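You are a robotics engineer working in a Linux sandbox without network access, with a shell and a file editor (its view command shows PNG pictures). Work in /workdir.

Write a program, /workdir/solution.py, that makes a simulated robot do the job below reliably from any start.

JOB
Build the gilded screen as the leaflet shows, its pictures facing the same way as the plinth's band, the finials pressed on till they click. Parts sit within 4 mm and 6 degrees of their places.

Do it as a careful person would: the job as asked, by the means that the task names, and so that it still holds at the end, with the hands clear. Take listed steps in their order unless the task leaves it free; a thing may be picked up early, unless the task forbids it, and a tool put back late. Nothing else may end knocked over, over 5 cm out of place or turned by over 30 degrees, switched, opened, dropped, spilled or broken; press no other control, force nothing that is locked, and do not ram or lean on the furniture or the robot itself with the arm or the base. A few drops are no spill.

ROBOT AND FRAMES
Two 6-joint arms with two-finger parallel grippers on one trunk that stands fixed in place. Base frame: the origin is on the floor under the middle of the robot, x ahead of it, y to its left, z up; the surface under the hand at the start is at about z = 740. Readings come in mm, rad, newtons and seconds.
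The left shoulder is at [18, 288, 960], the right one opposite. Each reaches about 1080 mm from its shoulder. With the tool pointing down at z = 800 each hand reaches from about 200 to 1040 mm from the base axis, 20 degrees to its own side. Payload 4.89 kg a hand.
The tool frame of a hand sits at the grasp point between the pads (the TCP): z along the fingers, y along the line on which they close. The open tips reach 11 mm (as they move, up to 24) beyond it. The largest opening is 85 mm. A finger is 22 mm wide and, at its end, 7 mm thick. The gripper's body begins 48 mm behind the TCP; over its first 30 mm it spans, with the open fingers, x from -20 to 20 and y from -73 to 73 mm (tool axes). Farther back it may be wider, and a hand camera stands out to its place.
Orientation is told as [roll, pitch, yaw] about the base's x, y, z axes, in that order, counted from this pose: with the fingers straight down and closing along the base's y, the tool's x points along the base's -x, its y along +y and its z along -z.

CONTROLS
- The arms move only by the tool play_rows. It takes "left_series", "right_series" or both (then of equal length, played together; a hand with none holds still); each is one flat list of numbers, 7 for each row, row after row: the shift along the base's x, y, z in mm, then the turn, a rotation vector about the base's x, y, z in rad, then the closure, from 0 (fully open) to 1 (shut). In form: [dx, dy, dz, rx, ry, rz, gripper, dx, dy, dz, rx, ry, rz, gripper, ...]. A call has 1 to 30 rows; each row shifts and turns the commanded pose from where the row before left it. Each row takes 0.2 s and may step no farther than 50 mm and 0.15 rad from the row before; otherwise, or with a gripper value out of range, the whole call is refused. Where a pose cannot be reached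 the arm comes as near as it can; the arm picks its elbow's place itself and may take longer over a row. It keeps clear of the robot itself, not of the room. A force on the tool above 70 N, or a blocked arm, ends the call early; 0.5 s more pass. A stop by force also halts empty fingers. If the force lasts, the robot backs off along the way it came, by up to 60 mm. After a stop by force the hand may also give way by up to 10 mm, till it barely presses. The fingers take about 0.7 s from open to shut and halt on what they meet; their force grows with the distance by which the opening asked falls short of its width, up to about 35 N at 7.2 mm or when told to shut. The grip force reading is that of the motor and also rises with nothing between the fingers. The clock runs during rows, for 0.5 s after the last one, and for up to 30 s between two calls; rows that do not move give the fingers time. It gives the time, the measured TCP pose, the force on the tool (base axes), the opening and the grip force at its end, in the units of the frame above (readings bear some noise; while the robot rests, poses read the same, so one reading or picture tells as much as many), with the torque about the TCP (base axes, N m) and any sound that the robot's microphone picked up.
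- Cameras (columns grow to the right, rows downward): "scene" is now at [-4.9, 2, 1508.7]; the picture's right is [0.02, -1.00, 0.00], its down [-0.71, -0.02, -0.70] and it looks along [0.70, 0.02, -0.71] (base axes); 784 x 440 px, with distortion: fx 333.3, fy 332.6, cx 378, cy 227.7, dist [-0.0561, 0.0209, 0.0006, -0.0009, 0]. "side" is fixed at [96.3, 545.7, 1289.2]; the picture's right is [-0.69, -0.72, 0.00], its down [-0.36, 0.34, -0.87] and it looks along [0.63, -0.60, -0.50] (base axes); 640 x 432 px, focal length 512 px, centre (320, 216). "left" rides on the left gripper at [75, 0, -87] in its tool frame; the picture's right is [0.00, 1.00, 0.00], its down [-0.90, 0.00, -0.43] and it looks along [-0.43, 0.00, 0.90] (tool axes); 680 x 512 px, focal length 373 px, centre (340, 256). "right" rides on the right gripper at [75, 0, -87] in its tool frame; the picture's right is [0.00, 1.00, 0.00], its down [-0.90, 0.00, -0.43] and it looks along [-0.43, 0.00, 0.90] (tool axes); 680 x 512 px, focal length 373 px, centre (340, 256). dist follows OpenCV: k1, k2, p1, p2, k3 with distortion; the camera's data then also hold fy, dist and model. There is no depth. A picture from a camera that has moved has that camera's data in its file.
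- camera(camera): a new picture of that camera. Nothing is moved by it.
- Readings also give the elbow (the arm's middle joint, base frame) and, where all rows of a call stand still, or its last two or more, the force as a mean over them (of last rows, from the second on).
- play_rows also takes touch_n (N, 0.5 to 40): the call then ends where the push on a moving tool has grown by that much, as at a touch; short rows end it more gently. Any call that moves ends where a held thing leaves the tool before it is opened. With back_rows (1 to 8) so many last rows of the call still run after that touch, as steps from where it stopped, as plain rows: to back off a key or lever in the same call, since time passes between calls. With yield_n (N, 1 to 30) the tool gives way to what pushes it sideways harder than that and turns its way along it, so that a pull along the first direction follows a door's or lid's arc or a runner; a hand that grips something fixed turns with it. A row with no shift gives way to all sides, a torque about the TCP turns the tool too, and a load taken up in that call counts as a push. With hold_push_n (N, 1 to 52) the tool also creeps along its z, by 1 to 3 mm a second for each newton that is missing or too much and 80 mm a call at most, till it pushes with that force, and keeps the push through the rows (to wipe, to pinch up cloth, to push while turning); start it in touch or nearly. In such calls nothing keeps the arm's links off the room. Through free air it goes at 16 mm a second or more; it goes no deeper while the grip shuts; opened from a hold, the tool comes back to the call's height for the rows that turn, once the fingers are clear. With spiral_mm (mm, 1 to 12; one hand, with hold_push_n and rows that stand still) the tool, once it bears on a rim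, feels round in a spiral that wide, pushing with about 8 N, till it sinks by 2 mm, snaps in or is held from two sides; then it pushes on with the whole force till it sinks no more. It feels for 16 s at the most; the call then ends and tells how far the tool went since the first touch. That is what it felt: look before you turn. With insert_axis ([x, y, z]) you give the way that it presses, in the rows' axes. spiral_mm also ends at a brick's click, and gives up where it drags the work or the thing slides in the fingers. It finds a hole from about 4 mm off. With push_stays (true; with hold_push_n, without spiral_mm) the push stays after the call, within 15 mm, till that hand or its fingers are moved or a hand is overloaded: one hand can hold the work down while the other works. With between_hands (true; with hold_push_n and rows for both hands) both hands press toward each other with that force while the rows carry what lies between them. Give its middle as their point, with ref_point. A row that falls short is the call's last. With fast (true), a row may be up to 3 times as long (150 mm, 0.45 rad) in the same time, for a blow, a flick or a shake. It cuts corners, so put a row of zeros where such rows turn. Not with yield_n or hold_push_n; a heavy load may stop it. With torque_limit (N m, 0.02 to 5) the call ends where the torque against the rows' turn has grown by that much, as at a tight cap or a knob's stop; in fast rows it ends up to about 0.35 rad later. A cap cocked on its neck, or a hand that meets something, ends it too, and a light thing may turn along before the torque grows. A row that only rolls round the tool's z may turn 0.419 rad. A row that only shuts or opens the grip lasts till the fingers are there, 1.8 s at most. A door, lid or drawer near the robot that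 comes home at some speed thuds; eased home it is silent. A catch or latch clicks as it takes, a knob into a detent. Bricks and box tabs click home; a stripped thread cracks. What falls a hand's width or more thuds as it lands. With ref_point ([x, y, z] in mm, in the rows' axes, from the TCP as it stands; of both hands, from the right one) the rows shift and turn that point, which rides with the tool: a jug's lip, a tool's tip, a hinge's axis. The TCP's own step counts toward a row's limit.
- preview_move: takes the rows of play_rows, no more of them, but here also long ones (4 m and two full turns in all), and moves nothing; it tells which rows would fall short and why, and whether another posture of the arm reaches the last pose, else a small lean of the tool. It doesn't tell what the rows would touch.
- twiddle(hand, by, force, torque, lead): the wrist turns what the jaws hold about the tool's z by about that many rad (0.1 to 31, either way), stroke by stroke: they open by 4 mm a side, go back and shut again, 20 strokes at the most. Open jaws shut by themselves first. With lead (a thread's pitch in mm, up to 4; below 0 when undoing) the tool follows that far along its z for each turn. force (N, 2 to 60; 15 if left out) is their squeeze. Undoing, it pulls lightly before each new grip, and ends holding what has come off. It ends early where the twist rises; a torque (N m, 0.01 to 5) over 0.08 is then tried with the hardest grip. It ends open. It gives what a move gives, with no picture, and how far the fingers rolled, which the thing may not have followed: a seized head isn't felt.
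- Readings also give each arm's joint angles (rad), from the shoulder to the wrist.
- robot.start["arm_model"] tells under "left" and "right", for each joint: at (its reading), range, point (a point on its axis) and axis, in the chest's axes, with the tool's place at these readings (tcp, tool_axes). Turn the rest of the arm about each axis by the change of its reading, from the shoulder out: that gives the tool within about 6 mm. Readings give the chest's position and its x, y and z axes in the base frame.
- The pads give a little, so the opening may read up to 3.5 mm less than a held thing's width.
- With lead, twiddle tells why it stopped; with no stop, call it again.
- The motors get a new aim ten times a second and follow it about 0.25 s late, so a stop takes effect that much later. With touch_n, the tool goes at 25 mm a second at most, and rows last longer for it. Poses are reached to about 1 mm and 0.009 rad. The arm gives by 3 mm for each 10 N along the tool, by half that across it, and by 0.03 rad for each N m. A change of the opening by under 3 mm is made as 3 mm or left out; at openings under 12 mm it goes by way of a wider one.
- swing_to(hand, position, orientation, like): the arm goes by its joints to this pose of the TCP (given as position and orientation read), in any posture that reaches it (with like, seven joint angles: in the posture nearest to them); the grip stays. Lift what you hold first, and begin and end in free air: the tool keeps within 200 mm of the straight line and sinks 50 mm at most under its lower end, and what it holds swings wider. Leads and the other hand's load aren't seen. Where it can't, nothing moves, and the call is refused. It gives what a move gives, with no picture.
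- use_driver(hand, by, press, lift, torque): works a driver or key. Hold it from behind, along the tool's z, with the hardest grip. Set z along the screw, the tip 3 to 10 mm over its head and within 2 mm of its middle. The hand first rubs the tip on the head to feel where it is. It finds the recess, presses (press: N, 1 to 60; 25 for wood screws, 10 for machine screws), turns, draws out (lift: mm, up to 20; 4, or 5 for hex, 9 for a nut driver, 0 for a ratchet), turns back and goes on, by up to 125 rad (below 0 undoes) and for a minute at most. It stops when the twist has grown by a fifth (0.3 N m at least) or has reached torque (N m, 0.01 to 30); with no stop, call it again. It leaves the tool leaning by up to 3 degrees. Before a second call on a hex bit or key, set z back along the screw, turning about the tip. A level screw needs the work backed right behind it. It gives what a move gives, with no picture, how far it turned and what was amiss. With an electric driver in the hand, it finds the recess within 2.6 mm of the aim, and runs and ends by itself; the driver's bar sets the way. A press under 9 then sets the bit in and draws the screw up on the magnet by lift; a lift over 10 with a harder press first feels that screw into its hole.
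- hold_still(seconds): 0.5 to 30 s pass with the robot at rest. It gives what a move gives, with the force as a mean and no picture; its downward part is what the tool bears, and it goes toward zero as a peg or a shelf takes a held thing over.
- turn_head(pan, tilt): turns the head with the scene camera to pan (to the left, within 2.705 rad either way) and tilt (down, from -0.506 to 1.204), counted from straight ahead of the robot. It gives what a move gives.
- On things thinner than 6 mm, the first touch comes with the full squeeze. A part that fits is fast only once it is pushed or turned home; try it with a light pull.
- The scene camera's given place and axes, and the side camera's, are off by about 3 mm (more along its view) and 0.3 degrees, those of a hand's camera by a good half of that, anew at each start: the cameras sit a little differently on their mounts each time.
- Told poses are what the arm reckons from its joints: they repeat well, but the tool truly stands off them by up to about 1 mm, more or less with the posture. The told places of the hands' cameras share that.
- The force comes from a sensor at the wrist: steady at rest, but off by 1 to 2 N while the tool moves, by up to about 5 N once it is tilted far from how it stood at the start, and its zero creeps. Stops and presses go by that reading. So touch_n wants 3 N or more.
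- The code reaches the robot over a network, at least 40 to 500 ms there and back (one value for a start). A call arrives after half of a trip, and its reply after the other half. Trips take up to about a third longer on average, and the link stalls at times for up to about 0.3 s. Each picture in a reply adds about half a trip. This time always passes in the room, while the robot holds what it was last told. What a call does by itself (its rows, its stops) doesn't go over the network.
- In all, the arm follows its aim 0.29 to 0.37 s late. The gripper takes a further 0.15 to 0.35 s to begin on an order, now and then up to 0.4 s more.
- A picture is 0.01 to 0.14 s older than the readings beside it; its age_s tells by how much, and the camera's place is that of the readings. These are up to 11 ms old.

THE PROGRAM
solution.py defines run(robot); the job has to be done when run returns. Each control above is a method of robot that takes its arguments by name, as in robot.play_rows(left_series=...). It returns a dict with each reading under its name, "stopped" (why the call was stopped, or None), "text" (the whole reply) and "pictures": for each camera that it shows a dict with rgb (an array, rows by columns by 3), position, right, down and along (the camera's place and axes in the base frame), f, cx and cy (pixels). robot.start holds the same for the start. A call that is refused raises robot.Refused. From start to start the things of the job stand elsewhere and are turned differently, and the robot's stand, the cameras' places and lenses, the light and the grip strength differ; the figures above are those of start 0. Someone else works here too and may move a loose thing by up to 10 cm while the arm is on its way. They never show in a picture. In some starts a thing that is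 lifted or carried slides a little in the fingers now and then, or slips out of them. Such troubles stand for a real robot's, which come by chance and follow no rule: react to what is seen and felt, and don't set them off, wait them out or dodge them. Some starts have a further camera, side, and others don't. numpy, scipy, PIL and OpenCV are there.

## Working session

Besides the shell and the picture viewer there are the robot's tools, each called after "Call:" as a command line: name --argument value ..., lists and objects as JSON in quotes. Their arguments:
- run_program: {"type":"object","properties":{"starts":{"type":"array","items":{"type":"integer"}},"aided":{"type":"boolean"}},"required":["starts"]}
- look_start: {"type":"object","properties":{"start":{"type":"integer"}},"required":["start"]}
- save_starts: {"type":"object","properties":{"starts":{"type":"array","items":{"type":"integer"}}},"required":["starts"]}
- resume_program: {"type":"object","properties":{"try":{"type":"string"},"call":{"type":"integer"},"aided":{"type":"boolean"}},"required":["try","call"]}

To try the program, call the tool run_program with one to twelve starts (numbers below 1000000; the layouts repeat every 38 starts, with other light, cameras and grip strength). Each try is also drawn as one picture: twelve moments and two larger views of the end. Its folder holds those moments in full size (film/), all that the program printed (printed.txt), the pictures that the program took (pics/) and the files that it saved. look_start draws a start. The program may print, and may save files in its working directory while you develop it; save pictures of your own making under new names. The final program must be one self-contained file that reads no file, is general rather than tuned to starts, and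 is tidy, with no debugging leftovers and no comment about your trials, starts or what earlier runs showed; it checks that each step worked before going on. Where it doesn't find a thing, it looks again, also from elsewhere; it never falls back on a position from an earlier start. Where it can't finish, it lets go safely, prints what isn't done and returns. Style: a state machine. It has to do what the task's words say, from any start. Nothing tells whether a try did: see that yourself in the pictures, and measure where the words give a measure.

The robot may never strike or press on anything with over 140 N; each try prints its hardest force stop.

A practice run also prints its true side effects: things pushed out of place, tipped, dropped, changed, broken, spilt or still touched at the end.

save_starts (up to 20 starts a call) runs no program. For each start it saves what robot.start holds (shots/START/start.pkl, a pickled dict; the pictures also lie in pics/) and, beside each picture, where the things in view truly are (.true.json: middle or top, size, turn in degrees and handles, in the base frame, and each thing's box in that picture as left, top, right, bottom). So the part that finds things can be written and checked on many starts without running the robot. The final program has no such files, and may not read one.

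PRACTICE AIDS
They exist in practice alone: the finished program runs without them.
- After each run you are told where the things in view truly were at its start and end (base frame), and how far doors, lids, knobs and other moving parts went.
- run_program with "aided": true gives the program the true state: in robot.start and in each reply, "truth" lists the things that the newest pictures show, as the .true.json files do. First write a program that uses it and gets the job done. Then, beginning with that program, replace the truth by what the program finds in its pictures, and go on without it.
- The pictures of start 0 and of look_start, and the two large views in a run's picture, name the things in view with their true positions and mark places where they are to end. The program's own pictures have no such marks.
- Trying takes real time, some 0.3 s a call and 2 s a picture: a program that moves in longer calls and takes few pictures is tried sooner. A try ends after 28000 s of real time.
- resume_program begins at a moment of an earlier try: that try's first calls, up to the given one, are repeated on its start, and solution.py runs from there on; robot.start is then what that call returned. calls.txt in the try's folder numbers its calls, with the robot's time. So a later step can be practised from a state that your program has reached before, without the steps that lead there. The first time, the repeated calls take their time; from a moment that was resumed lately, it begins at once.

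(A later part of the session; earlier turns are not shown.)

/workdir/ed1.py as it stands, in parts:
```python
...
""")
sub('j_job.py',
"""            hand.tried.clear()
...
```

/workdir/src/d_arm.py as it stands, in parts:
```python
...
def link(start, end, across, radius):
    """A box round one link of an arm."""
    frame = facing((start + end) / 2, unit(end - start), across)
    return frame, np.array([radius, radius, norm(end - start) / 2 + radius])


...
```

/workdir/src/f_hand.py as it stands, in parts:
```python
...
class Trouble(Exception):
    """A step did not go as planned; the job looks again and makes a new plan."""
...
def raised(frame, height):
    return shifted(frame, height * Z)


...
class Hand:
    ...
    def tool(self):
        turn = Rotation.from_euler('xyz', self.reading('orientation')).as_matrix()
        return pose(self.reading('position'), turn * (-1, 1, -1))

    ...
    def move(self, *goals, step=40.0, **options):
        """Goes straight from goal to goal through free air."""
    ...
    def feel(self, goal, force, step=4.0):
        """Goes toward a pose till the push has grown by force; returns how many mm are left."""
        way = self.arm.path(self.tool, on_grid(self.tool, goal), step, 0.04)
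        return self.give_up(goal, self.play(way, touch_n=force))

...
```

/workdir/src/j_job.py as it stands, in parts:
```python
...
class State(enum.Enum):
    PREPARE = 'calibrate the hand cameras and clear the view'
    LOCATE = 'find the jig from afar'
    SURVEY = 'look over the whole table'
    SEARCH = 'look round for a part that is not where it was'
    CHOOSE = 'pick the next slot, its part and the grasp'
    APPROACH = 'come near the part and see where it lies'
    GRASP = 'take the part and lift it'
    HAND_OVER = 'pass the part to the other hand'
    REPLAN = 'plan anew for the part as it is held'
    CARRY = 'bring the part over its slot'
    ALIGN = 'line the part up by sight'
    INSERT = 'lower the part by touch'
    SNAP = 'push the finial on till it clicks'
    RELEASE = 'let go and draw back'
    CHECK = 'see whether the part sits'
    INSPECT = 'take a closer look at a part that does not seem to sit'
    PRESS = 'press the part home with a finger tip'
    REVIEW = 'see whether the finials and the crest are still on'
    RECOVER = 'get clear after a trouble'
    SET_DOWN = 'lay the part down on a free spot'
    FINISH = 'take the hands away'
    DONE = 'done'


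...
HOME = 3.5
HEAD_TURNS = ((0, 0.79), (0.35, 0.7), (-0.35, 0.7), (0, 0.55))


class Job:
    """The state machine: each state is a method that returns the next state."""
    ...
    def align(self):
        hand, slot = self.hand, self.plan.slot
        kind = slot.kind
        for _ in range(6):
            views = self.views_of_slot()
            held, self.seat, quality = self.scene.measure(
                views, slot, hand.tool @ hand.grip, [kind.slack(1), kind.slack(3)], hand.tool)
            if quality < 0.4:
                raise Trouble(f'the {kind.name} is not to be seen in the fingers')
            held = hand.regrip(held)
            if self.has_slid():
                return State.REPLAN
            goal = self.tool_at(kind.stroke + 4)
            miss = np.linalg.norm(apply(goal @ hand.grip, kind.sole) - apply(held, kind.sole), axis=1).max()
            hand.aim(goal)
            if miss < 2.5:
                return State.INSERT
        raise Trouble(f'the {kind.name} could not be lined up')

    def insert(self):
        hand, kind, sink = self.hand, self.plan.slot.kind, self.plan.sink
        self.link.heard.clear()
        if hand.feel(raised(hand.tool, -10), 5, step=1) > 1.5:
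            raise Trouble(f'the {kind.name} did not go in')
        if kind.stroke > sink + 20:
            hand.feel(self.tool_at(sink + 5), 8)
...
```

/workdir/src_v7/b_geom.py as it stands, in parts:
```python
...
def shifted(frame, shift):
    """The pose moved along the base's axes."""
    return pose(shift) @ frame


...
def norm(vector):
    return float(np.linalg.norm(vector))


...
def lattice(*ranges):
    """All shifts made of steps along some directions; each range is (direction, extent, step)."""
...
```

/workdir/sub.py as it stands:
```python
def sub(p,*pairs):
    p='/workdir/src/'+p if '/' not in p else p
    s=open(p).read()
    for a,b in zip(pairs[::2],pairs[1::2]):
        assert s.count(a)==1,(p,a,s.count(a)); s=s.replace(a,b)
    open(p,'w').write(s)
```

```bash
cd /workdir && cat src/g_scene.py
```

```text
# ------------------------------------------------------------------ finding things

def find_plinth(view):
    """Where a picture from afar most likely shows the plinth, and how well it matches there."""
    cells = np.array([650, 0, 740 - TABLE_TOP]) + lattice((X, 350, 5), (Y, 500, 5))
    cells = cells[view.sees(cells)]
    view.neutral = (0.08, 0.08, np.median(view.tint[..., 2]) + 0.2)
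    share = np.mean([view.shows('dark', cells + shift) for shift in lattice((X, 25, 25), (Y, 25, 25))], 0)
    guesses = []
    for tile in tiles(cells[share > 0.4], 120):
        frames = [pose(tile.mean(0), yaw * Z) for yaw in np.arange(-1.56, 1.57, 0.06)]
        guesses.append(scan(PLINTH, frames, tile - tile.mean(0), [view], 3)[0][1])
    fits = [refine(PLINTH, guess, [view], [8, 8, 1, 1e-3, 1e-3, 0.05]) for guess in guesses]
    return max(fits, key=lambda fit: fit[1], default=(None, 0))


def inward(points, support):
    """How far points lie within the outline of an upright box, seen from above."""
    middle, half = support
    return (half - np.abs(points - middle[:3, 3]))[..., :2].min(-1)


def tiles(points, size):
    """The points, sorted into squares."""
    _, labels = np.unique(np.floor(points[:, :2] / size), axis=0, return_inverse=True)
    return [points[labels.ravel() == label] for label in range(labels.max(initial=-1) + 1)]


def best_views(views, shape, frame, solids, most):
    """The views that show the most of a shape."""
    points = apply(frame, np.vstack([corners(shape.hull), shape.hull[0][0][:3, 3]]))
    middle = points.mean(0)
    worth = [view.sees(points, solids).mean() ** 2 / norm(middle - view.eye) for view in views]
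    return [views[i] for i in np.argsort(worth)[::-1][:most] if worth[i] > 0.2 * max(worth)]


def paint_share(kind, frame, views, solids, unseen=1):
    """The share of a part's painted faces that the views show in the right paint, if they show any."""
    right = seen = 0
    for view, (paint, points, normal) in itertools.product(views, kind.paints):
        points = apply(frame, points)
        keep = view.sees(points, solids)
        if normal is not None:
            keep &= unit(view.eye - points) @ (frame[:3, :3] @ normal) > 0.2
        if keep.any():
            right, seen = right + view.shows(paint, points[keep]).sum(), seen + keep.sum()
    return right / seen if seen else unseen


def convincing(kind, quality, paint):
    """Whether edges and paint together show a part; a small one matches by chance more easily."""
    return paint > 0.15 and quality > 0.32 + 3 / kind.radius + 0.45 * max(0.7 - paint, 0)


def close_in(kind, shape, frame, views, solids, sigma, axes, steps):
    """Scans for a part round a pose with ever finer steps, up to twice sigma along and about the axes."""
    extent = 2 * np.array(sigma, float)
    levers, axes = kind.levers(frame, axes), axes[:3, :3].T
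    for step in steps:
        shifts = lattice(*((axis, most, step) for axis, most in zip(axes, extent)))
        turns = [0 * X] + [side * size * axis for axis, lever, most in zip(axes, levers, extent[3:])
                           for size in np.arange(1, most * lever / step + 0.3) * step / lever for side in (-1, 1)]
        frames = [about(frame, kind.centre, turn) for turn in turns]
        found = scan(shape, frames, shifts, views, 0.6 * step, solids, pull=0.003)
        frame = max(found, key=lambda entry: entry[0] - 0.05 * norm(turn_between(frame, entry[1])))[1]
        extent = np.minimum(extent, np.r_[[1.2 * step] * 3, 2.2 * step / levers])
    return frame


def polish(kind, shape, frame, views, solids, sigma, axes=UPRIGHT):
    """The best fit of a part within about twice sigma of a pose, and the share of its edges that match."""
    centre = apply(frame, kind.centre)
    step = 2.2 * np.mean([norm(view.eye - centre) / view.focal[0] for view in views])
    starts = [frame] + [close_in(kind, shape, frame, views, solids, sigma, axes, steps)
                        for steps in ((step, step), (2 * step, 1.5 * step, step))]
    fits = [refine(shape, start, views, sigma, solids, axes, kind.centre) for start in starts]
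    return max(fits, key=lambda fit: fit[1] - 0.4 * norm(turn_between(frame, fit[0])[:2]))


def best_polish(kind, frame, views, solids, sigmas, axes):
    """Fits a part within narrower and wider bounds; a fit farther off has to match better."""
    fits = [polish(kind, kind.shape, frame, views, solids, sigma, axes) for sigma in sigmas]
    return max(fits, key=lambda fit: fit[1] - min(0.01 * kind.moved(frame, fit[0]), 0.08))


def fit_resting(part, views, solids, level, upright, may_lean=True):
    """Fits a part that rests somewhere; it is taken to lean only if that matches clearly better."""
    kind, shape, frame = part.kind, part.shape, part.pose
    sigma, tilt = kind.sigma(frame, level, upright), kind.righting(frame)
    flat, quality = frame, -1
    if norm(tilt) < (0.5 if kind is FINIAL else 0.2):
        flat, quality = polish(kind, shape, about(frame, kind.centre, tilt), views, solids,
                               sigma * (1, 1, 1, 0.03, 0.03, 1))
    if may_lean:
        leaning, match = polish(kind, shape, frame, views, solids, sigma)
        if match > quality + 0.08:
            return kind.unrolled(leaning), match
    return kind.unrolled(flat), quality


def triangulate(rivals, views, solids, reach):
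    """The rival that the last view shows best, and the views shifted by the few mm by which they miss it."""
    frame, _ = max((fit_resting(rival, views[-1:], solids, reach, 3) for rival in rivals), key=lambda fit: fit[1])
    part = Part(rivals[0].kind, frame, rivals[0].holder)
    frames = [fit_resting(part, [view], solids, 4, 4)[0] for view in views[:-1]] + [frame]
    centres = [apply(frame, part.kind.centre) for frame in frames]
    sights = [unit(centre - view.eye) for centre, view in zip(centres, views)]
    across = [np.eye(3) - np.outer(sight, sight) for sight in sights]
    depth = (sum(sights[-1] @ flat @ (centre - centres[-1]) for flat, centre in zip(across, centres))
             / (sights[-1] @ sum(across) @ sights[-1] + 0.02))
    part, views = Part(part.kind, shifted(frames[-1], depth * sights[-1]), part.holder), list(map(copy.copy, views))
    for view, flat, centre in zip(views, across, centres):
        miss = flat @ (part.centre - centre)
        if norm(miss) < 6:
            view.camera = shifted(view.camera, miss)
    return part, views


def fit_each(part, views, solids, level, upright):
    """Fits a resting part; returns how well the worst view matches, and the pose as the last view has it."""
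    frame, _ = fit_resting(part, views, solids, level, upright)
    frames, matches = zip(*(refine(part.shape, frame, [view], [0.7] * 3 + [1e-3] * 3, solids, reaches=(3, 2, 1.5))
                            for view in views))
    return min(matches), frames[-1]


class Body:
    """A shape at a pose in a joint fit; sigma bounds how it may move about its pivot."""

    def __init__(self, shape, frame, blockers, sigma, pivot=None):
        self.shape, self.frame, self.blockers, self.sigma = shape, frame, blockers, sigma
        self.pivot = frame if pivot is None else pivot

    def moved(self, change):
        return self.pivot @ nudge(change) @ inverse(self.pivot) @ self.frame


def lock_on(view, bodies):
    """Shifts a camera across its view till the bodies' outlines lie on the picture's edges.

    Tells whether the picture shows enough of them for that; if not, the camera stays.
    A far shift has to match clearly better than a near one.
    """
    right, down = view.camera[:3, :2].T
    shifts, total = lattice((right, 27, 0.75), (down, 27, 0.75)), 0
    for body in bodies:
        points, normals = view.outline(body.shape, body.frame, body.blockers)
        total = total + view.score(apply(body.frame, points), normals, shifts, 0.6)
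    total = total * np.interp(np.linalg.norm(shifts, axis=1), (9, 13), (1, 0.75))
    best = shifts[total.argmax()]
    locked = total.max() > total[np.linalg.norm(shifts - best, axis=1) > 3].max() + 15
    if locked:
        view.camera = shifted(view.camera, -best)
    return locked


def fit_together(views, bodies):
    """Fits cameras and bodies to each other; returns the bodies' poses and how well each matches."""
    count = len(bodies)
    terms = [(view, body.shape, in_sight(view.eye, body.frame[:3, 3], body.shape.reach, body.blockers),
              lambda change, b=b, v=v: inverse(views[v].camera @ nudge(change[6 * (count + v):][:6]))
              @ bodies[b].moved(change[6 * b:][:6]))
             for b, body in enumerate(bodies) for v, view in enumerate(views)]
    sigma = [body.sigma for body in bodies] + [view.doubt for view in views]
    change, matches = adjust(terms, np.ravel(sigma), (3, 3, 2, 2, 1.5, 1.5))
    change, matches = change.reshape(-1, 6), matches.reshape(count, -1, 2).sum(1)
    for view, step in zip(views, change[count:]):
        view.camera = view.camera @ nudge(step)
    return [body.moved(step) for body, step in zip(bodies, change)], matches[:, 0] / (matches[:, 1] + 5)


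class Part:
    """A loose part: where it was last seen, in what holder, and how well it matched."""

    def __init__(self, kind, frame, holder=(), quality=0.0):
        self.kind, self.pose, self.holder, self.quality = kind, frame, list(holder), quality

    @property
    def shape(self):
        return self.kind.shape.within(self.holder)

    @property
    def hull(self):
        return placed(self.pose, self.kind.shape.hull)

    @property
    def centre(self):
        return apply(self.pose, self.kind.centre)


class Scene:
    """The jig with its slots, holders and leaflet, and the loose parts that are not in a hand."""

    def __init__(self, jig):
        self.jig, self.seen_from = jig, UPRIGHT
        self.steps = leaflet_steps()
        self.holders = []
        self.leaflet = placed(jig, [box((0, 110), (-330, 330), (0, 320), pose((135, 0, TABLE_TOP), 0.4 * Y))])
        self.parts = []

    def built(self, *kinds):
        """The filled slots, of these kinds or of all."""
        return [slot for step in self.steps for slot in step if slot.filled and (slot.kind in kinds or not kinds)]

    def next_slots(self):
        """The empty slots of the first step that is not complete."""
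        empty = ([slot for slot in step if not slot.filled] for step in self.steps)
        return next(filter(None, empty), [])

    def solids(self, *without, holders=True):
        """Boxes round all that stands on the board or the table, except for some parts or slots."""
        return (placed(self.jig, PLINTH.cores) + (self.holders if holders else [])
                + [solid for part in self.parts if part not in without for solid in part.hull]
                + [solid for slot in self.built() if slot not in without
                   for solid in placed(self.jig @ slot.seat, slot.kind.shape.hull)])

    def obstacles(self, *without):
        return self.solids(*without) + placed(self.jig, [BOARD, TABLE] + CLUTTER) + self.leaflet

    def ground(self, middle=(-40, 40, 0), reach=(260, 520)):
        """Points on which a part may rest: on the table, the board or the plinth."""
        flat = np.array(middle) * (1, 1, 0) + lattice((X, reach[0], 3), (Y, reach[1], 3))
        layers, free = [], np.ones(len(flat), bool)
        for height, support in ((0, PLINTH.hull[0]), (BOARD_TOP, BOARD), (TABLE_TOP, TABLE)):
            layers.append(flat[free & (inward(flat, support) > -3)] + height * Z)
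            free &= inward(flat, support) < 3
        points = apply(self.jig, np.vstack(layers))
        return points[distance_to(points + 20 * Z, self.leaflet) > -3]

    def heights(self, part):
        """How high the points of a part lie over the table, the board or the plinth."""
        points = apply(inverse(self.jig) @ part.pose, part.kind.shape.points)
        floor = np.full(len(points), TABLE_TOP)
        for height, support in ((BOARD_TOP, BOARD), (0, PLINTH.hull[0])):
            floor[inward(points, support) > 2] = height
        return points[:, 2] - floor

    def sunk(self, part):
        """How deep a part seems to reach into the table, the board or the plinth."""
        points = apply(inverse(self.jig) @ part.pose, part.kind.shape.points)
        return -distance_to(points, [TABLE, BOARD, PLINTH.hull[0]]).min()

    def settled(self, part):
        """The part's pose, cleared of the few mm by which it seems to float above or sink into its support."""
        heights = [height for height in self.heights(part) if abs(height) < 4]
        return part.pose if part.holder else raised(part.pose, -min(heights, default=0))

    def free_spots(self):
        """Places on the board in front of the plinth, the freest first."""
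        points = apply(self.jig, spots((-110, 0, BOARD_TOP), (X, 20, 20), (Y, 320, 40)))
        freedom = np.minimum(distance_to(points, self.solids()), 70) - 0.02 * np.abs(points[:, 1])
        return points[np.argsort(-freedom)]

    def find_jig(self, views):
        """Fits the plinth to pictures from nearby; tells whether they show it."""
        frames = [self.jig @ spin(Z, yaw) for yaw in np.arange(-4, 5) * 0.02]
        solids = self.solids()[len(PLINTH.cores):]
        frame = scan(PLINTH, frames, lattice((X, 24, 2), (Y, 24, 2)), views, 1.6, solids)[0][1]
        frame, quality = refine(PLINTH, frame, views, [3, 3, 3, 1e-4, 1e-4, 0.02], solids)
        if quality > 0.3:
            self.move_jig(frame)
            self.seen_from = UPRIGHT
        return quality > 0.3

    def move_jig(self, frame):
        """Notes the jig's pose; where the board has been pushed, what rests on it has gone along."""
        if apart(self.jig, frame) > 6:
            way = frame @ inverse(self.jig)
            for part in self.parts:
                if inward(apply(inverse(self.jig), part.centre), BOARD) > 0:
                    part.pose = way @ part.pose
            self.holders = placed(way, self.holders)
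        self.jig = frame

    def board_tint(self, views, default):
        """The colour in which these views show the bare board."""
        board = apply(self.jig, spots((-110, 0, BOARD_TOP), (X, 40, 10), (Y, 380, 10)))
        tints = [tint for view in views for tint in sample(view.tint, view.project(board))[view.sees(board)]]
        return np.median(tints, 0) if len(tints) > 50 else default

    def find_leaflet(self, views):
        frames = [self.jig @ pose((170, 0, TABLE_TOP + 7), yaw * Z) @ spin(Y, lean)
                  for yaw in np.arange(-5, 6) * 0.04 for lean in (0.42, 0.5, 0.58)]
        shifts = lattice((self.jig[:3, 0], 50, 5), (self.jig[:3, 1], 140, 4))
        frame = scan(LEAFLET, frames, shifts, views, 5, self.solids())[0][1]
        frame, quality = refine(LEAFLET, frame, views, [10, 10, 5, 0.01, 0.1, 0.05], reaches=(8, 6, 4, 3, 2))
        if quality > 0.35:
            self.leaflet = placed(frame, LEAFLET.hull)

    def keys(self, kind, rest, ground):
        """Where the telling point of a resting part may be; a fallen part may reach out over the board's edge."""
        local = apply(inverse(self.jig), ground)
        if rest.holder:
            ground = ground[abs(local[:, 2] - BOARD_TOP) < 1]
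        elif rest.fallen:
            ledge = (local[:, 2] < BOARD_TOP - 1) & (inward(local, BOARD) > -1.3 * kind.radius)
            ground = np.vstack([ground, ground[ledge] + (BOARD_TOP - TABLE_TOP) * Z])
        return ground + rest.key_height * Z

    def guesses(self, kind, rest, views, ground):
        """Rough poses wherever the views show the telling paint, the likeliest first."""
        solids = self.solids(holders=not rest.holder) + self.leaflet
        points = self.keys(kind, rest, ground)
        votes = np.array([view.shows(rest.paint, points) & view.sees(points) for view in views])
        points, votes = points[votes.any(0)], votes[:, votes.any(0)]
        seen = np.array([view.sees(points, solids) for view in views])
        points = points[(votes & seen).sum(0) > 0.35 * seen.sum(0)]
        shape = kind.shape.within(rest.holder)
        reach = np.hypot(*apply(rest.frame, corners(shape.hull))[:, :2].T).max()
        yaws = np.linspace(-np.pi, np.pi, int(reach * 0.8) + 1, endpoint=False)
        if rest.holder:
            # The holders stand square to the plinth.
            yaws = turn_between(UPRIGHT, self.jig)[2] + np.arange(2 if kind.two_faced else 4) * QUARTER
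        found = []
        for tile in tiles(points, 45):
            if len(tile) > 2:
                middle = tile.mean(0)
                frames = [pose(middle, yaw * Z) @ rest.frame for yaw in yaws]
                near = best_views(views, shape, frames[0], solids, 3)
                best = scan(shape, frames, tile - middle, near, 2.5, solids, 100)[:8]
                found += itertools.islice(((score, frame) for score, frame in best if score > 0.45
                                           and paint_share(kind, frame, near, solids, unseen=rest.fallen) >= 0.5), 2)
        return [frame for _, frame in sorted(found, key=lambda guess: -guess[0])]

    def missing(self, kind):
        return kind.count - len(self.built(kind)) - sum(part.kind is kind for part in self.parts)

    def search(self, kind, rests, views, ground):
        """Adds the missing parts of a kind, as far as the views show them resting in one of these ways."""
        wanted, fits = self.missing(kind), []
        for rest in rests:
            solids, tried = self.solids(holders=not rest.holder), []
            for frame in self.guesses(kind, rest, views, ground):
                if len(tried) > 3 + 3 * wanted:
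                    break
                part, near = Part(kind, frame, rest.holder), best_views(views, kind.shape, frame, solids, 4)
                if (near and sum(norm(part.centre - other) < 12 for other in tried) < 2
                        and gaps(part.hull[:1], solids).min() > -8):
                    tried.append(part.centre)
                    part.pose, part.quality = fit_resting(part, near, solids, 2.5, 2, may_lean=not rest.holder)
                    paint = paint_share(kind, part.pose, near, solids, unseen=rest.fallen)
                    if (paint > 0.45 and convincing(kind, part.quality - rest.doubt, paint)
                            and self.sunk(part) < (5 if rest.fallen else 12)):
                        rough = scan(part.shape, [part.pose], lattice(), near, 2, solids)[0][0]
                        fits.append((part.quality + rough + 0.5 * paint, part))
        for _, part in sorted(fits, key=lambda fit: -fit[0]):
            if self.missing(kind) and gaps(part.hull[:1], self.solids(holders=not part.holder)).min() > -3.5:
                self.parts.append(part)
                for holder in placed(part.pose, part.holder):
                    self.holders = [old for old in self.holders if gaps([old], [holder])[0] > -8] + [holder]

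    def take_stock(self, views, ground, thorough=True):
        """Forgets parts that have gone; looks for the missing ones as they usually rest, if thorough also as fallen."""
        for part in list(self.parts):
            near = best_views(views, part.kind.shape, part.pose, self.solids(part), 3)
            if (len(near) > 1 and np.linalg.norm(ground - part.centre, axis=1).min() < part.kind.radius + 30
                    and not self.follow(part, near[::-1], 1.5, 1)):
                self.parts.remove(part)
        for fallen, kind in itertools.product((False, False, True)[:2 + thorough], KINDS):
            if self.missing(kind):
                self.search(kind, [rest for rest in kind.rests if rest.fallen == fallen], views, ground)

    def follow(self, part, views, level, upright):
        """Fits a loose part anew, as the last view has it; tells whether each view shows it there."""
        kind = part.kind
        solids = [solid for solid in self.solids(part) if distance_to(part.centre[None], [solid])[0] > 0]
        rivals = [Part(kind, frame, part.holder) for frame in kind.lookalikes(part.pose)]
        fits = [fit_each(rival, views, solids, level, upright) for rival in rivals]
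        if max(quality for quality, _ in fits) < 0.55:
            fits.append(fit_each(*triangulate(rivals, views, solids, 2 + 2 * level), solids, 1.2, 1.2))
        fits = [(quality, paint_share(kind, frame, views, solids), frame) for quality, frame in fits]
        part.quality, paint, frame = max(fits, key=lambda fit: fit[0] + 0.5 * fit[1])
        built = [solid for slot in self.built(kind) for solid in placed(self.jig @ slot.seat, kind.shape.hull)]
        if not convincing(kind, part.quality + 0.04, paint) or distance_to(apply(frame, [kind.centre]), built) < 0:
            return False
        part.pose = frame
        return True

    def measure(self, views, slot, frame, sigmas, tool=None):
        """Fits the cameras, the screen's frame and one part near its slot together.

        The part is in the fingers if the pose of a tool is given. All is then taken to be where the
        first view shows it; where that one doesn't show the screen, it goes by what its camera last
        saw. Returns the part's pose, the pose that its anchors leave for it, and the share of its
        edges that match.
        """
        kind, told = slot.kind, views[0].camera
        others = [other for other in self.built(POST, BEAM) if other is not slot]
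        hull, solids = placed(frame, kind.shape.hull), self.solids(slot)
        bodies = [Body(PLINTH, self.jig, solids[len(PLINTH.cores):] + hull, [1e-4] * 6)]
        bodies += [Body(other.kind.shape, self.jig @ other.seat, self.solids(slot, other) + hull,
                        [0.5, 0.5, 0.2, 0.003, 0.003, 2 / other.kind.shape.hull[0][1][1] ** 2]) for other in others]
        for view in views[1:]:
            before = view.eye
            if not lock_on(view, bodies):
                views = views[:1]
            elif norm(view.eye - before) > 7:
                views[0].camera, self.seen_from = shifted(told, view.eye - before), UPRIGHT
        if lock_on(views[0], bodies):
            self.seen_from = told
        elif apart(told, self.seen_from) < 100:
            views[0].doubt = 0.15 * views[0].doubt
        fit_together(views, bodies)
        frame, axes = (frame, UPRIGHT) if tool is None else (views[0].camera @ inverse(told) @ frame, tool)
        frame, _ = best_polish(kind, frame, views, solids, sigmas, axes)
        bodies.append(Body(kind.shape, frame, solids, sigmas[0], pose(apply(frame, kind.centre), axes[:3, :3])))
        frames, quality = fit_together(views, bodies)
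        joint = apply(self.jig, slot.joint)
        offsets = [apply(frames[1 + others.index(other)] @ inverse(self.jig @ other.seat), joint) - joint
                   for other in slot.anchors]
        seat = shifted(self.jig @ slot.seat, np.mean(offsets or [0 * X], 0) * (1, 1, 0))
        drift = told @ inverse(views[0].camera)
        level = pose(apply(drift, joint), turn_between(UPRIGHT, drift) * Z) @ pose(-joint)
        self.move_jig(raised(level @ self.jig, -level[2, 3]))
        for view in views:
            view.camera = level @ view.camera
        return level @ frames[-1], level @ seat, quality[-1]
```

```bash
cd /workdir && cat src/e_view.py && grep -n "" runs/023_start168/log.txt | grep -A40 "ALIGN call 475" | cut -c1-220
```

```text
# ------------------------------------------------------------------ pictures

BINS = 12
SPREADS = (0, 1, 2, 3, 5)
CONTRAST = np.float32([1.2, 1.2, 1.0])
NEUTRAL = (0.08, 0.08, 4.8)

# Each paint by its gold, red and light, counted from those of the bare board.
PAINTS = {
    'gilt': lambda gold, red, light: (gold > 0.16) & (red > -0.22) & (red < 0.45),
    'pale': lambda gold, red, light: (gold > 0.05) & (red > -0.12) & (red < 0.16),
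    'shiny': lambda gold, red, light: ((gold > 0.16) | (gold > 0.04) & (light > 0.2)) & (abs(red) < 0.3),
    'dark': lambda gold, red, light: (gold < -0.05) & (gold > -0.3) & (red > -0.06) & (light < 0.2),
    'green': lambda gold, red, light: (gold > 0.15) & (red < -0.2),
    'ruby': lambda gold, red, light: red > 0.25,
    'red': lambda gold, red, light: (gold < -0.15) & (red > 0.45),
    'blue': lambda gold, red, light: (gold < -0.17) & (red < 0.02)}


def sample(image, pixels):
    """Reads an image between its pixels; the last axis of pixels holds column and row."""
    flat = pixels.reshape(-1, 2).astype(np.float32) - 0.5
    rows = len(flat) // 1024 + 1
    grid = np.resize(flat, (rows, 1024, 2))
    values = cv2.remap(image, grid, None, cv2.INTER_LINEAR, borderMode=cv2.BORDER_REPLICATE)
    return values.reshape(rows * 1024, -1)[:len(flat)].reshape(pixels.shape[:-1] + image.shape[2:])


class View:
    """One picture with its camera's pose and the boxes that stand in its way."""

    def __init__(self, picture, correction=np.eye(4), fingers=(), blockers=(), neutral=NEUTRAL):
        axes = np.stack([picture[name] for name in ('right', 'down', 'along')], 1)
        self.told = pose(picture['position'], Rotation.from_matrix(axes).as_matrix())
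        self.camera, self.doubt = self.told @ correction, np.array([2, 2, 2, 0.004, 0.004, 0.005])
        self.focal = np.float32([picture['f'], picture.get('fy', picture['f'])])
        self.centre = np.float32([picture['cx'], picture['cy']])
        self.distortion = picture.get('dist')
        self.blockers = list(blockers)
        rgb = picture['rgb'].astype(np.float32)
        self.size = np.array(rgb.shape[1::-1])
        light = np.log(cv2.GaussianBlur(rgb.mean(2), (0, 0), 0.7) + 25)
        red, green, blue = cv2.split(np.log(cv2.GaussianBlur(rgb, (0, 0), 1.0) + 10))
        self.tint = cv2.merge([green - blue - 0.9 * (red - green), red - green, light])
        self.neutral = neutral
        self.strengths = {}
        self.fingers = self.depths(fingers)

    def depths(self, boxes):
        """For every second pixel: how deep in the picture the nearest of the boxes lies."""
        grid = np.stack(np.meshgrid(*(np.arange(1, size + 1, 2) for size in self.size)), -1)
        rays = np.dstack([(grid - self.centre) / self.focal, np.ones(grid.shape[:2])]).astype(np.float32)
        depth = np.full(grid.shape[:2], np.inf, np.float32)
        for middle, half in boxes:
            camera = (inverse(middle) @ self.camera).astype(np.float32)
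            ray = rays @ camera[:3, :3].T + 1e-9
            low, high = (-half - camera[:3, 3]) / ray, (half - camera[:3, 3]) / ray
            enter, leave = np.minimum(low, high).max(2), np.maximum(low, high).min(2)
            depth = np.where((0 < enter) & (enter < leave), np.minimum(depth, np.float32(enter + 0.3)), depth)
        return depth

    @property
    def eye(self):
        return self.camera[:3, 3]

    def lens(self, right, down, along):
        """The column and row at which a point appears, from its place in the camera's frame."""
        scale = 1 / np.maximum(along, 1)
        if self.distortion is not None:
            square = np.minimum((right ** 2 + down ** 2) * scale ** 2, 4)
            scale = scale * (1 + self.distortion[0] * square + self.distortion[1] * square ** 2)
        return right * scale * self.focal[0] + self.centre[0], down * scale * self.focal[1] + self.centre[1]

    def pixels(self, points):
        return np.stack(self.lens(*points.T), 1)

    def project(self, points):
        return self.pixels(apply(inverse(self.camera), points))

    def inside(self, pixels, border=4):
        return ((pixels > border) & (pixels < self.size - border)).all(-1)

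    def sees(self, points, blockers=()):
        local = apply(inverse(self.camera), points)
        pixels = self.pixels(local)
        seen = (local[:, 2] > 20) & self.inside(pixels)
        columns, rows = pixels[seen].astype(int).T
        seen[seen] = local[seen, 2] < self.fingers[rows // 2, columns // 2]
        seen[seen] = ~hidden(self.eye, points[seen], self.blockers + list(blockers))
        return seen

    def shows(self, paint, points):
        """Which of the points appear in this paint."""
        return PAINTS[paint](*(sample(self.tint, self.project(points)) - self.neutral).T)

    def outline(self, shape, frame, blockers=(), every=1):
        """The visible edge points of a part, in its own frame, and their normals in the picture."""
        edges = shape.outline(apply(inverse(frame), self.eye), every)
        edges = edges[self.sees(apply(frame, edges[:, :3]), blockers)]
        points = apply(frame, edges[:, :3])
        run = self.project(points + edges[:, 3:] @ frame[:3, :3].T) - self.project(points)
        length = np.linalg.norm(run, axis=1)
        keep = length * np.linalg.norm(points - self.eye, axis=1) > 0.2 * self.focal[0]
        return edges[keep, :3], (run[:, ::-1] * (1, -1))[keep] / length[keep, None]

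    def strength(self, spread):
        """For each direction and pixel: how clearly an edge lies within spread pixels (0 to 255).

        A map for a wide spread has half as many rows and columns.
        """
        if spread not in self.strengths:
            dx = cv2.Sobel(self.tint * CONTRAST, cv2.CV_32F, 1, 0, scale=1 / 8)
            dy = cv2.Sobel(self.tint * CONTRAST, cv2.CV_32F, 0, 1, scale=1 / 8)
            xx, xy, yy = (cv2.GaussianBlur(v.sum(2), (0, 0), 0.6) for v in (dx * dx, dx * dy, dy * dy))
            maps = []
            for angle in np.arange(BINS) * np.pi / BINS:
                cos, sin = np.float32(np.cos(angle)), np.float32(np.sin(angle))
                across = np.maximum(cos * cos * xx + 2 * cos * sin * xy + sin * sin * yy, 0)
                edge = np.maximum(np.sqrt(across) - 1.5 * np.sqrt(np.abs(xx + yy - across)), 0) ** 2
                edge = edge / (edge + 0.035 ** 2)
                if spread:
                    edge = cv2.GaussianBlur(cv2.dilate(edge, np.ones((2 * spread + 1,) * 2)),
                                            (0, 0), 0.6 * spread)
                if spread > 1:
                    edge = cv2.resize(edge, None, fx=0.5, fy=0.5, interpolation=cv2.INTER_AREA)
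                maps.append(np.pad(np.uint8(255 * edge[1:-1, 1:-1]), 1))
            self.strengths[spread] = np.stack(maps)
        return self.strengths[spread]

    def score(self, points, normals, shifts, spread):
        """For each shift of some edge points: how many of them lie within spread mm of an edge."""
        if not len(points):
            return np.zeros(len(shifts))
        local = np.float32(apply(inverse(self.camera), points).T)
        pixels = spread * self.focal[0] / local[2].mean()
        strength = self.strength(min(SPREADS, key=lambda size: abs(size - pixels)))
        bins = np.round(np.arctan2(normals[:, 1], normals[:, 0]) * BINS / np.pi).astype(np.int32) % BINS
        seen = self.lens(*(local[:, None] + np.float32(shifts @ self.camera[:3, :3]).T[..., None]))
        _, height, width = strength.shape
        columns, rows = (np.clip(place * np.float32(width / self.size[0]), 0, size - 1).astype(np.int32)
                         for place, size in zip(seen, (width, height)))
        return strength.take((bins * height + rows) * width + columns).sum(1, np.int32) / 255

    def nearest_edges(self, pixels, normals, reach):
        """Along each normal: the offset to the likeliest edge, and how clear it is (0 to 1)."""
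        offsets = np.arange(-reach - 1.5, reach + 1.6, 0.5)
        spots = pixels[:, None] + offsets[None, :, None] * normals[:, None]
        along = (normals[:, ::-1] * (1, -1))[:, None]
        profile = sum(sample(self.tint, spots + side * along) for side in (-1, 0, 1)) * CONTRAST / 3
        slope = np.linalg.norm(profile[:, 4:] - profile[:, :-4], axis=2) / 2
        left, middle, right = slope[:, :-2], slope[:, 1:-1], slope[:, 2:]
        offsets = offsets[3:-3]
        clear = middle ** 2 / (middle ** 2 + 0.03 ** 2) * ((middle >= left) & (middle > right))
        best = (clear * np.exp(-0.5 * (offsets / reach) ** 2)).argmax(1)
        rows = np.arange(len(best))
        bend = np.minimum((left - 2 * middle + right)[rows, best], -1e-6)
        fine = np.clip(0.25 * (left - right)[rows, best] / bend, -0.25, 0.25)
        return offsets[best] + fine, clear[rows, best]


def nudge(change):
    """A small pose from a shift and a rotation vector."""
    return pose(change[:3], change[3:])


def adjust(terms, sigma, reaches):
    """Least squares on edges, near zero by sigma.

    Each term is (view, shape, blockers, relative), where relative(unknowns) is the pose of the
    shape in the frame of the view's camera. Returns the unknowns and each term's matched and
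    expected number of edge points.
    """
    sigma = np.asarray(sigma, float)
    unknowns = np.zeros(len(sigma))
    for reach in reaches:
        rows, misses, weights, matches = [], [], [], []
        for view, shape, blockers, relative in terms:
            frame = relative(unknowns)
            points, normals = view.outline(shape, view.camera @ frame, blockers)
            if not len(points):
                matches.append((0.0, 0))
                continue
            pixels = view.pixels(apply(frame, points))
            miss, clear = view.nearest_edges(pixels, normals, reach)
            moved = [view.pixels(apply(relative(unknowns + step), points))
                     for step in np.diag(sigma * 1e-3)]
            rows.append(((np.array(moved) - pixels) * normals).sum(2).T * 1e3)
            misses.append(miss)
            weights.append(clear)
            matches.append((float((clear * np.exp(-0.5 * (miss / 0.8) ** 2)).sum()), len(points)))
        if rows:
            rows, misses, weights = np.vstack(rows), np.concatenate(misses), np.concatenate(weights)
            step = np.zeros(len(sigma))
            for _ in range(4):
                robust = weights / (1 + ((misses - rows @ step) / (0.4 * reach)) ** 2) ** 2 * 2 / reach
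                normal = (rows.T * robust) @ rows + np.eye(len(sigma))
                step = np.linalg.solve(normal, (rows.T * robust) @ misses - unknowns / sigma)
            unknowns = unknowns + step * sigma
    return unknowns, np.array(matches)


def refine(shape, frame, views, sigma, blockers=(), axes=np.eye(4), centre=(0, 0, 0),
           reaches=(3, 3, 2, 2, 1.5, 1.5)):
    """Fits a part's pose to pictures; returns the pose and the share of its edges that match.

    sigma bounds the shifts along and turns about the given axes (the base's by default).
    """
    pivot = pose(apply(frame, centre), axes[:3, :3])
    rest = inverse(pivot) @ frame
    terms = [(view, shape, in_sight(view.eye, pivot[:3, 3], shape.reach, blockers),
              lambda change, seen=inverse(view.camera) @ pivot: seen @ nudge(change) @ rest)
             for view in views]
    change, matches = adjust(terms, sigma, reaches)
    return pivot @ nudge(change) @ rest, matches[:, 0].sum() / (matches[:, 1].sum() + 5)


def scan(shape, frames, shifts, views, spread, blockers=(), most=200, pull=0.0):
    """Tries each pose with each shift; returns (score, pose) of its best shift, best first.

    Each mm of shift costs pull, which settles what the pictures leave open.
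    """
    found, traced = [], None
    in_way = [in_sight(view.eye, frames[0][:3, 3], shape.reach, blockers) for view in views]
    for frame in frames:
        if traced is None or np.abs(frame - traced)[:3, :3].max() > 0.17:
            traced, outlines = frame, [view.outline(shape, frame, solids, 1 + len(shape.edges) // most)
                                       for view, solids in zip(views, in_way)]
        total = sum(view.score(apply(frame, points), normals, shifts, spread)
                    for view, (points, normals) in zip(views, outlines))
        total = total / (5 + sum(len(points) for points, _ in outlines)) - pull * np.linalg.norm(shifts, axis=1)
        found.append((total.max(), shifted(frame, shifts[total.argmax()])))
    return sorted(found, key=lambda entry: -entry[0])
784:ALIGN call 475 t 1160.0 real 1990
785:   #476 camera {'camera': 'left'}
786:   #477 camera {'camera': 'right'}
787:  measure 2 q 0.5 off [-45.4 0.4 42.1 -0.1 0.3 0.5] moved [2.0 1.8 -0.2 0.0 0.1 0.3] anchor [-0.0 -0.0] jig [716.2 -93.5 782.4 0.2] 2s
788:   #478 l 13 rows [45.0 0.0 -8.0] {'touch_n': 8} -> [715.0 -95.2 974.6] F [-0.4 -0.4 0.4] w 27.9  
789:   #479 l 2 rows [-1.0 0.0 1.0] {'touch_n': 8} -> [714.2 -95.4 976.5] F [0.2 -0.1 0.0] w 27.9  
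790:   #480 l 2 rows [0.0 0.0 -1.0] {'touch_n': 8} -> [714.1 -95.7 975.0] F [-0.2 -0.2 0.2] w 27.9  
791:   #481 camera {'camera': 'left'}
792:   #482 camera {'camera': 'right'}
793:  lock False [0.0 0.0 0.0]
794:  measure 2 q 0.46 off [-0.5 -0.0 33.6 0.3 0.3 -0.1] moved [-0.2 0.1 -0.0 -0.0 0.4 -0.0] anchor [-0.0 -0.1] jig [716.5 -93.6 782.4 0.2] 2s
795:   #483 l 2 rows [0.0 0.0 0.0] {'touch_n': 8} -> [714.1 -95.6 975.1] F [0.0 -0.3 0.2] w 27.9  
796:INSERT call 483 t 1171.7 real 2017
797:   #484 l 12 rows [0.0 0.0 -10.0] {'touch_n': 5} -> [714.2 -95.6 971.9] F [-0.3 -0.1 1.6] w 27.9 stopped in row 9 (left hand): touch 
798:  TROUBLE the beam did not go in
799:  PRINT While trying to lower the part by touch: the beam did not go in.
800:RECOVER call 484 t 1174.1 real 2023
801:   #485 l 4 rows [0.0 0.0 12.0]  -> [714.1 -95.9 983.8] F [0.2 -0.1 0.1] w 27.9  
802:REPLAN call 485 t 1175.7 real 2026
803:  plan beam 0.0 cost 1.71 sink 0 from [-123.5 -1.7 -22.2] [('left', 27.9, None, [-2.1, -1.9, 29.3], [0.01, 0.0, -1.0])]
804:CARRY call 485 t 1175.7 real 2026
805:   #486 l 3 rows [-45.0 0.0 0.0]  -> [668.9 -95.5 983.7] F [0.3 0.0 0.3] w 27.9  
806:   #487 r 8 rows [-12.0 -10.0 -35.0]  -> [541.9 -99.3 1000.0] F [-3.6 0.1 1.8] w 84.8  
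807:ALIGN call 487 t 1179.8 real 2032
808:   #488 camera {'camera': 'left'}
809:   #489 camera {'camera': 'right'}
810:  measure 2 q 0.49 off [-45.2 0.3 42.2 -0.0 -0.4 -0.1] moved [0.2 0.2 -0.2 -0.0 -0.2 -0.0] anchor [0.5 0.1] jig [716.1 -93.6 782.4 0.2] 2s
811:   #490 l 13 rows [45.0 0.0 -8.0] {'touch_n': 8} -> [714.8 -95.1 975.3] F [-0.4 -0.2 0.5] w 27.9  
812:   #491 camera {'camera': 'left'}
813:   #492 camera {'camera': 'right'}
814:  lock False [0.0 0.0 0.0]
815:  measure 2 q 0.48 off [0.0 0.3 34.1 -0.0 -0.2 -0.1] moved [-0.1 -0.3 0.4 0.0 0.2 -0.0] anchor [0.5 0.0] jig [716.5 -93.6 782.4 0.2] 2s
816:INSERT call 492 t 1185.6 real 2051
817:   #493 l 12 rows [0.0 0.0 -10.0] {'touch_n': 5} -> [714.2 -95.5 971.8] F [0.0 -0.2 1.6] w 27.9 stopped in row 9 (left hand): touch 
818:  TROUBLE the beam did not go in
819:  PRINT While trying to lower the part by touch: the beam did not go in.
820:RECOVER call 493 t 1190.1 real 2058
821:   #494 l 4 rows [0.0 0.0 12.0]  -> [714.2 -95.2 984.0] F [0.1 0.0 -0.1] w 27.9  
822:REPLAN call 494 t 1191.7 real 2060
823:  plan beam 0.0 cost 1.78 sink 0 from [-123.5 -1.7 -22.2] [('left', 27.9, None, [-2.2, -1.8, 29.1], [0.01, 0.0, -1.0])]
824:CARRY call 494 t 1191.7 real 2060
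```

```bash
cd /workdir && cp -r src src_v8 && cat > ed2.py <<'EOF'
from sub import sub
sub('j_job.py',
"""HEAD_TURNS = ((0, 0.79), (0.35, 0.7), (-0.35, 0.7), (0, 0.55))
""","""HEAD_TURNS = ((0, 0.79), (0.35, 0.7), (-0.35, 0.7), (0, 0.55))
# Where a part is tried, in turn, round the place that it was aimed at; sight is least sure along x.
PROBES = sorted(lattice((X, 2, 1), (Y, 1, 1)), key=lambda offset: norm(offset * (1, 2.1, 1)))
""",
"""    INSERT = 'lower the part by touch'
""","""    PROBE = 'feel for the mouth of the slot'
    INSERT = 'lower the part by touch'
""",
"""                return State.INSERT
        raise Trouble(f'the {kind.name} could not be lined up')

    def insert(self):
        hand, kind, sink = self.hand, self.plan.slot.kind, self.plan.sink
        self.link.heard.clear()
        if hand.feel(raised(hand.tool, -10), 5, step=1) > 1.5:
            raise Trouble(f'the {kind.name} did not go in')
        if kind.stroke""","""                return State.PROBE
        raise Trouble(f'the {kind.name} could not be lined up')

    def probe(self):
        hand, above = self.hand, self.hand.tool
        self.link.heard.clear()
        for offset in PROBES:
            if offset.any():
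                hand.move(shifted(above, offset), step=1)
            if hand.feel(raised(hand.tool, -10), 5, step=1) < 1.5:
                self.seat = shifted(self.seat, offset)
                return State.INSERT
            hand.move(raised(hand.tool, above[2, 3] - hand.tool[2, 3]), step=2)
        raise Trouble(f'the {self.plan.slot.kind.name} did not go in')

    def insert(self):
        hand, kind, sink = self.hand, self.plan.slot.kind, self.plan.sink
        if kind.stroke""")
EOF
python ed2.py && cat src/b_geom.py | sed -n 1,60p; for s in 123 160 168 169; do echo == $s; grep -E "^CHOOSE|TROUBLE|  plan" runs/023_start$s/log.txt | grep -B3 -m1 "did not go in" | cut -c1-150; done
```

```text
# ------------------------------------------------------------------ poses and boxes

X, Y, Z = np.eye(3)
QUARTER = np.pi / 2


def pose(position=(0, 0, 0), turn=(0, 0, 0)):
    """A pose from a position and a rotation vector or matrix."""
    turn = np.asarray(turn, float)
    result = np.eye(4)
    result[:3, :3] = turn if turn.ndim == 2 else cv2.Rodrigues(turn)[0]
    result[:3, 3] = position
    return result


def spin(axis, angle):
    return pose(turn=np.asarray(axis, float) * angle)


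def inverse(frame):
    return np.linalg.inv(frame)


def apply(frame, points):
    return np.asarray(points, float) @ frame[:3, :3].T + frame[:3, 3]


def shifted(frame, shift):
    """The pose moved along the base's axes."""
    return pose(shift) @ frame


def about(frame, point, turn):
    """The pose turned about one of its own points by a rotation vector in the base's axes."""
    pivot = pose(apply(frame, point))
    return pivot @ pose(turn=turn) @ inverse(pivot) @ frame


def turn_between(start, end):
    """The rotation vector, in the base's axes, that leads from one pose to another."""
    return Rotation.from_matrix(end[:3, :3] @ start[:3, :3].T).as_rotvec()


def unit(vector):
    return vector / (np.linalg.norm(vector, axis=-1, keepdims=True) + 1e-12)


def norm(vector):
    return float(np.linalg.norm(vector))


def cross(a, b):
    """The cross product of two single vectors; much quicker than numpy's."""
    return np.array([a[1] * b[2] - a[2] * b[1], a[2] * b[0] - a[0] * b[2], a[0] * b[1] - a[1] * b[0]])


def box(x, y, z, frame=None):
    """A box, as its pose and half sizes, from its ranges along the axes of a frame."""
    ranges = np.array([x, y, z], float)
== 123
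  plan finial 41.0 cost 3.89 sink 0 from [-133.2 -128.1 -19.0] [('left', 20.8, 42.8, [-17.0, 0.0, 20.0], [0.97, -0.0, -0.26])]
CHOOSE call 685 t 1959.4 real 3218
  plan crest 0.0 cost 1.38 sink 0 from [-83.1 -343.2 15.5] [('left', 8, 30, [0.0, -7.0, 54.7], [0.0, 0.26, -0.97])]
  TROUBLE the crest did not go in
== 160
  plan finial -123.0 cost 3.59 sink 0 from [-135.6 289.2 -21.5] [('left', 20.8, 42.8, [-17.0, 0.0, 20.5], [1.0, -0.0, 0.0])]
CHOOSE call 529 t 1253.3 real 2130
  plan finial -41.0 cost 3.42 sink 0 from [-165.5 241.9 -21.7] [('right', 20.8, 42.8, [-15.3, 4.1, 27.4], [0.93, -0.25, -0.26])]
  TROUBLE the finial did not go in
== 168
  plan star panel -82.0 cost 1.22 sink 0 from [94.2 -246.1 11.2] [('right', 8, 30, [0.0, -1.1, 77.0], [0.0, 0.26, -0.97])]
CHOOSE call 460 t 1114.5 real 1932
  plan beam 0.0 cost 2.04 sink 0 from [-128.0 0.9 -20.8] [('left', 28, 50, [0.0, 0.0, 29.1], [0.0, 0.0, -1.0])]
  TROUBLE the beam did not go in
== 169
  plan finial 123.0 cost 4.85 sink 0 from [-183.8 414.6 -28.9] [('left', 20.8, 34.8, [-17.8, 0.0, 23.0], [1.0, -0.0, 0.0])]
CHOOSE call 601 t 1413.8 real 2484
  plan crest 0.0 cost 1.39 sink 0 from [-76.2 -345.1 14.1] [('right', 8, 30, [0.0, -7.0, 54.7], [0.0, 0.26, -0.97])]
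  TROUBLE the crest did not go in
```

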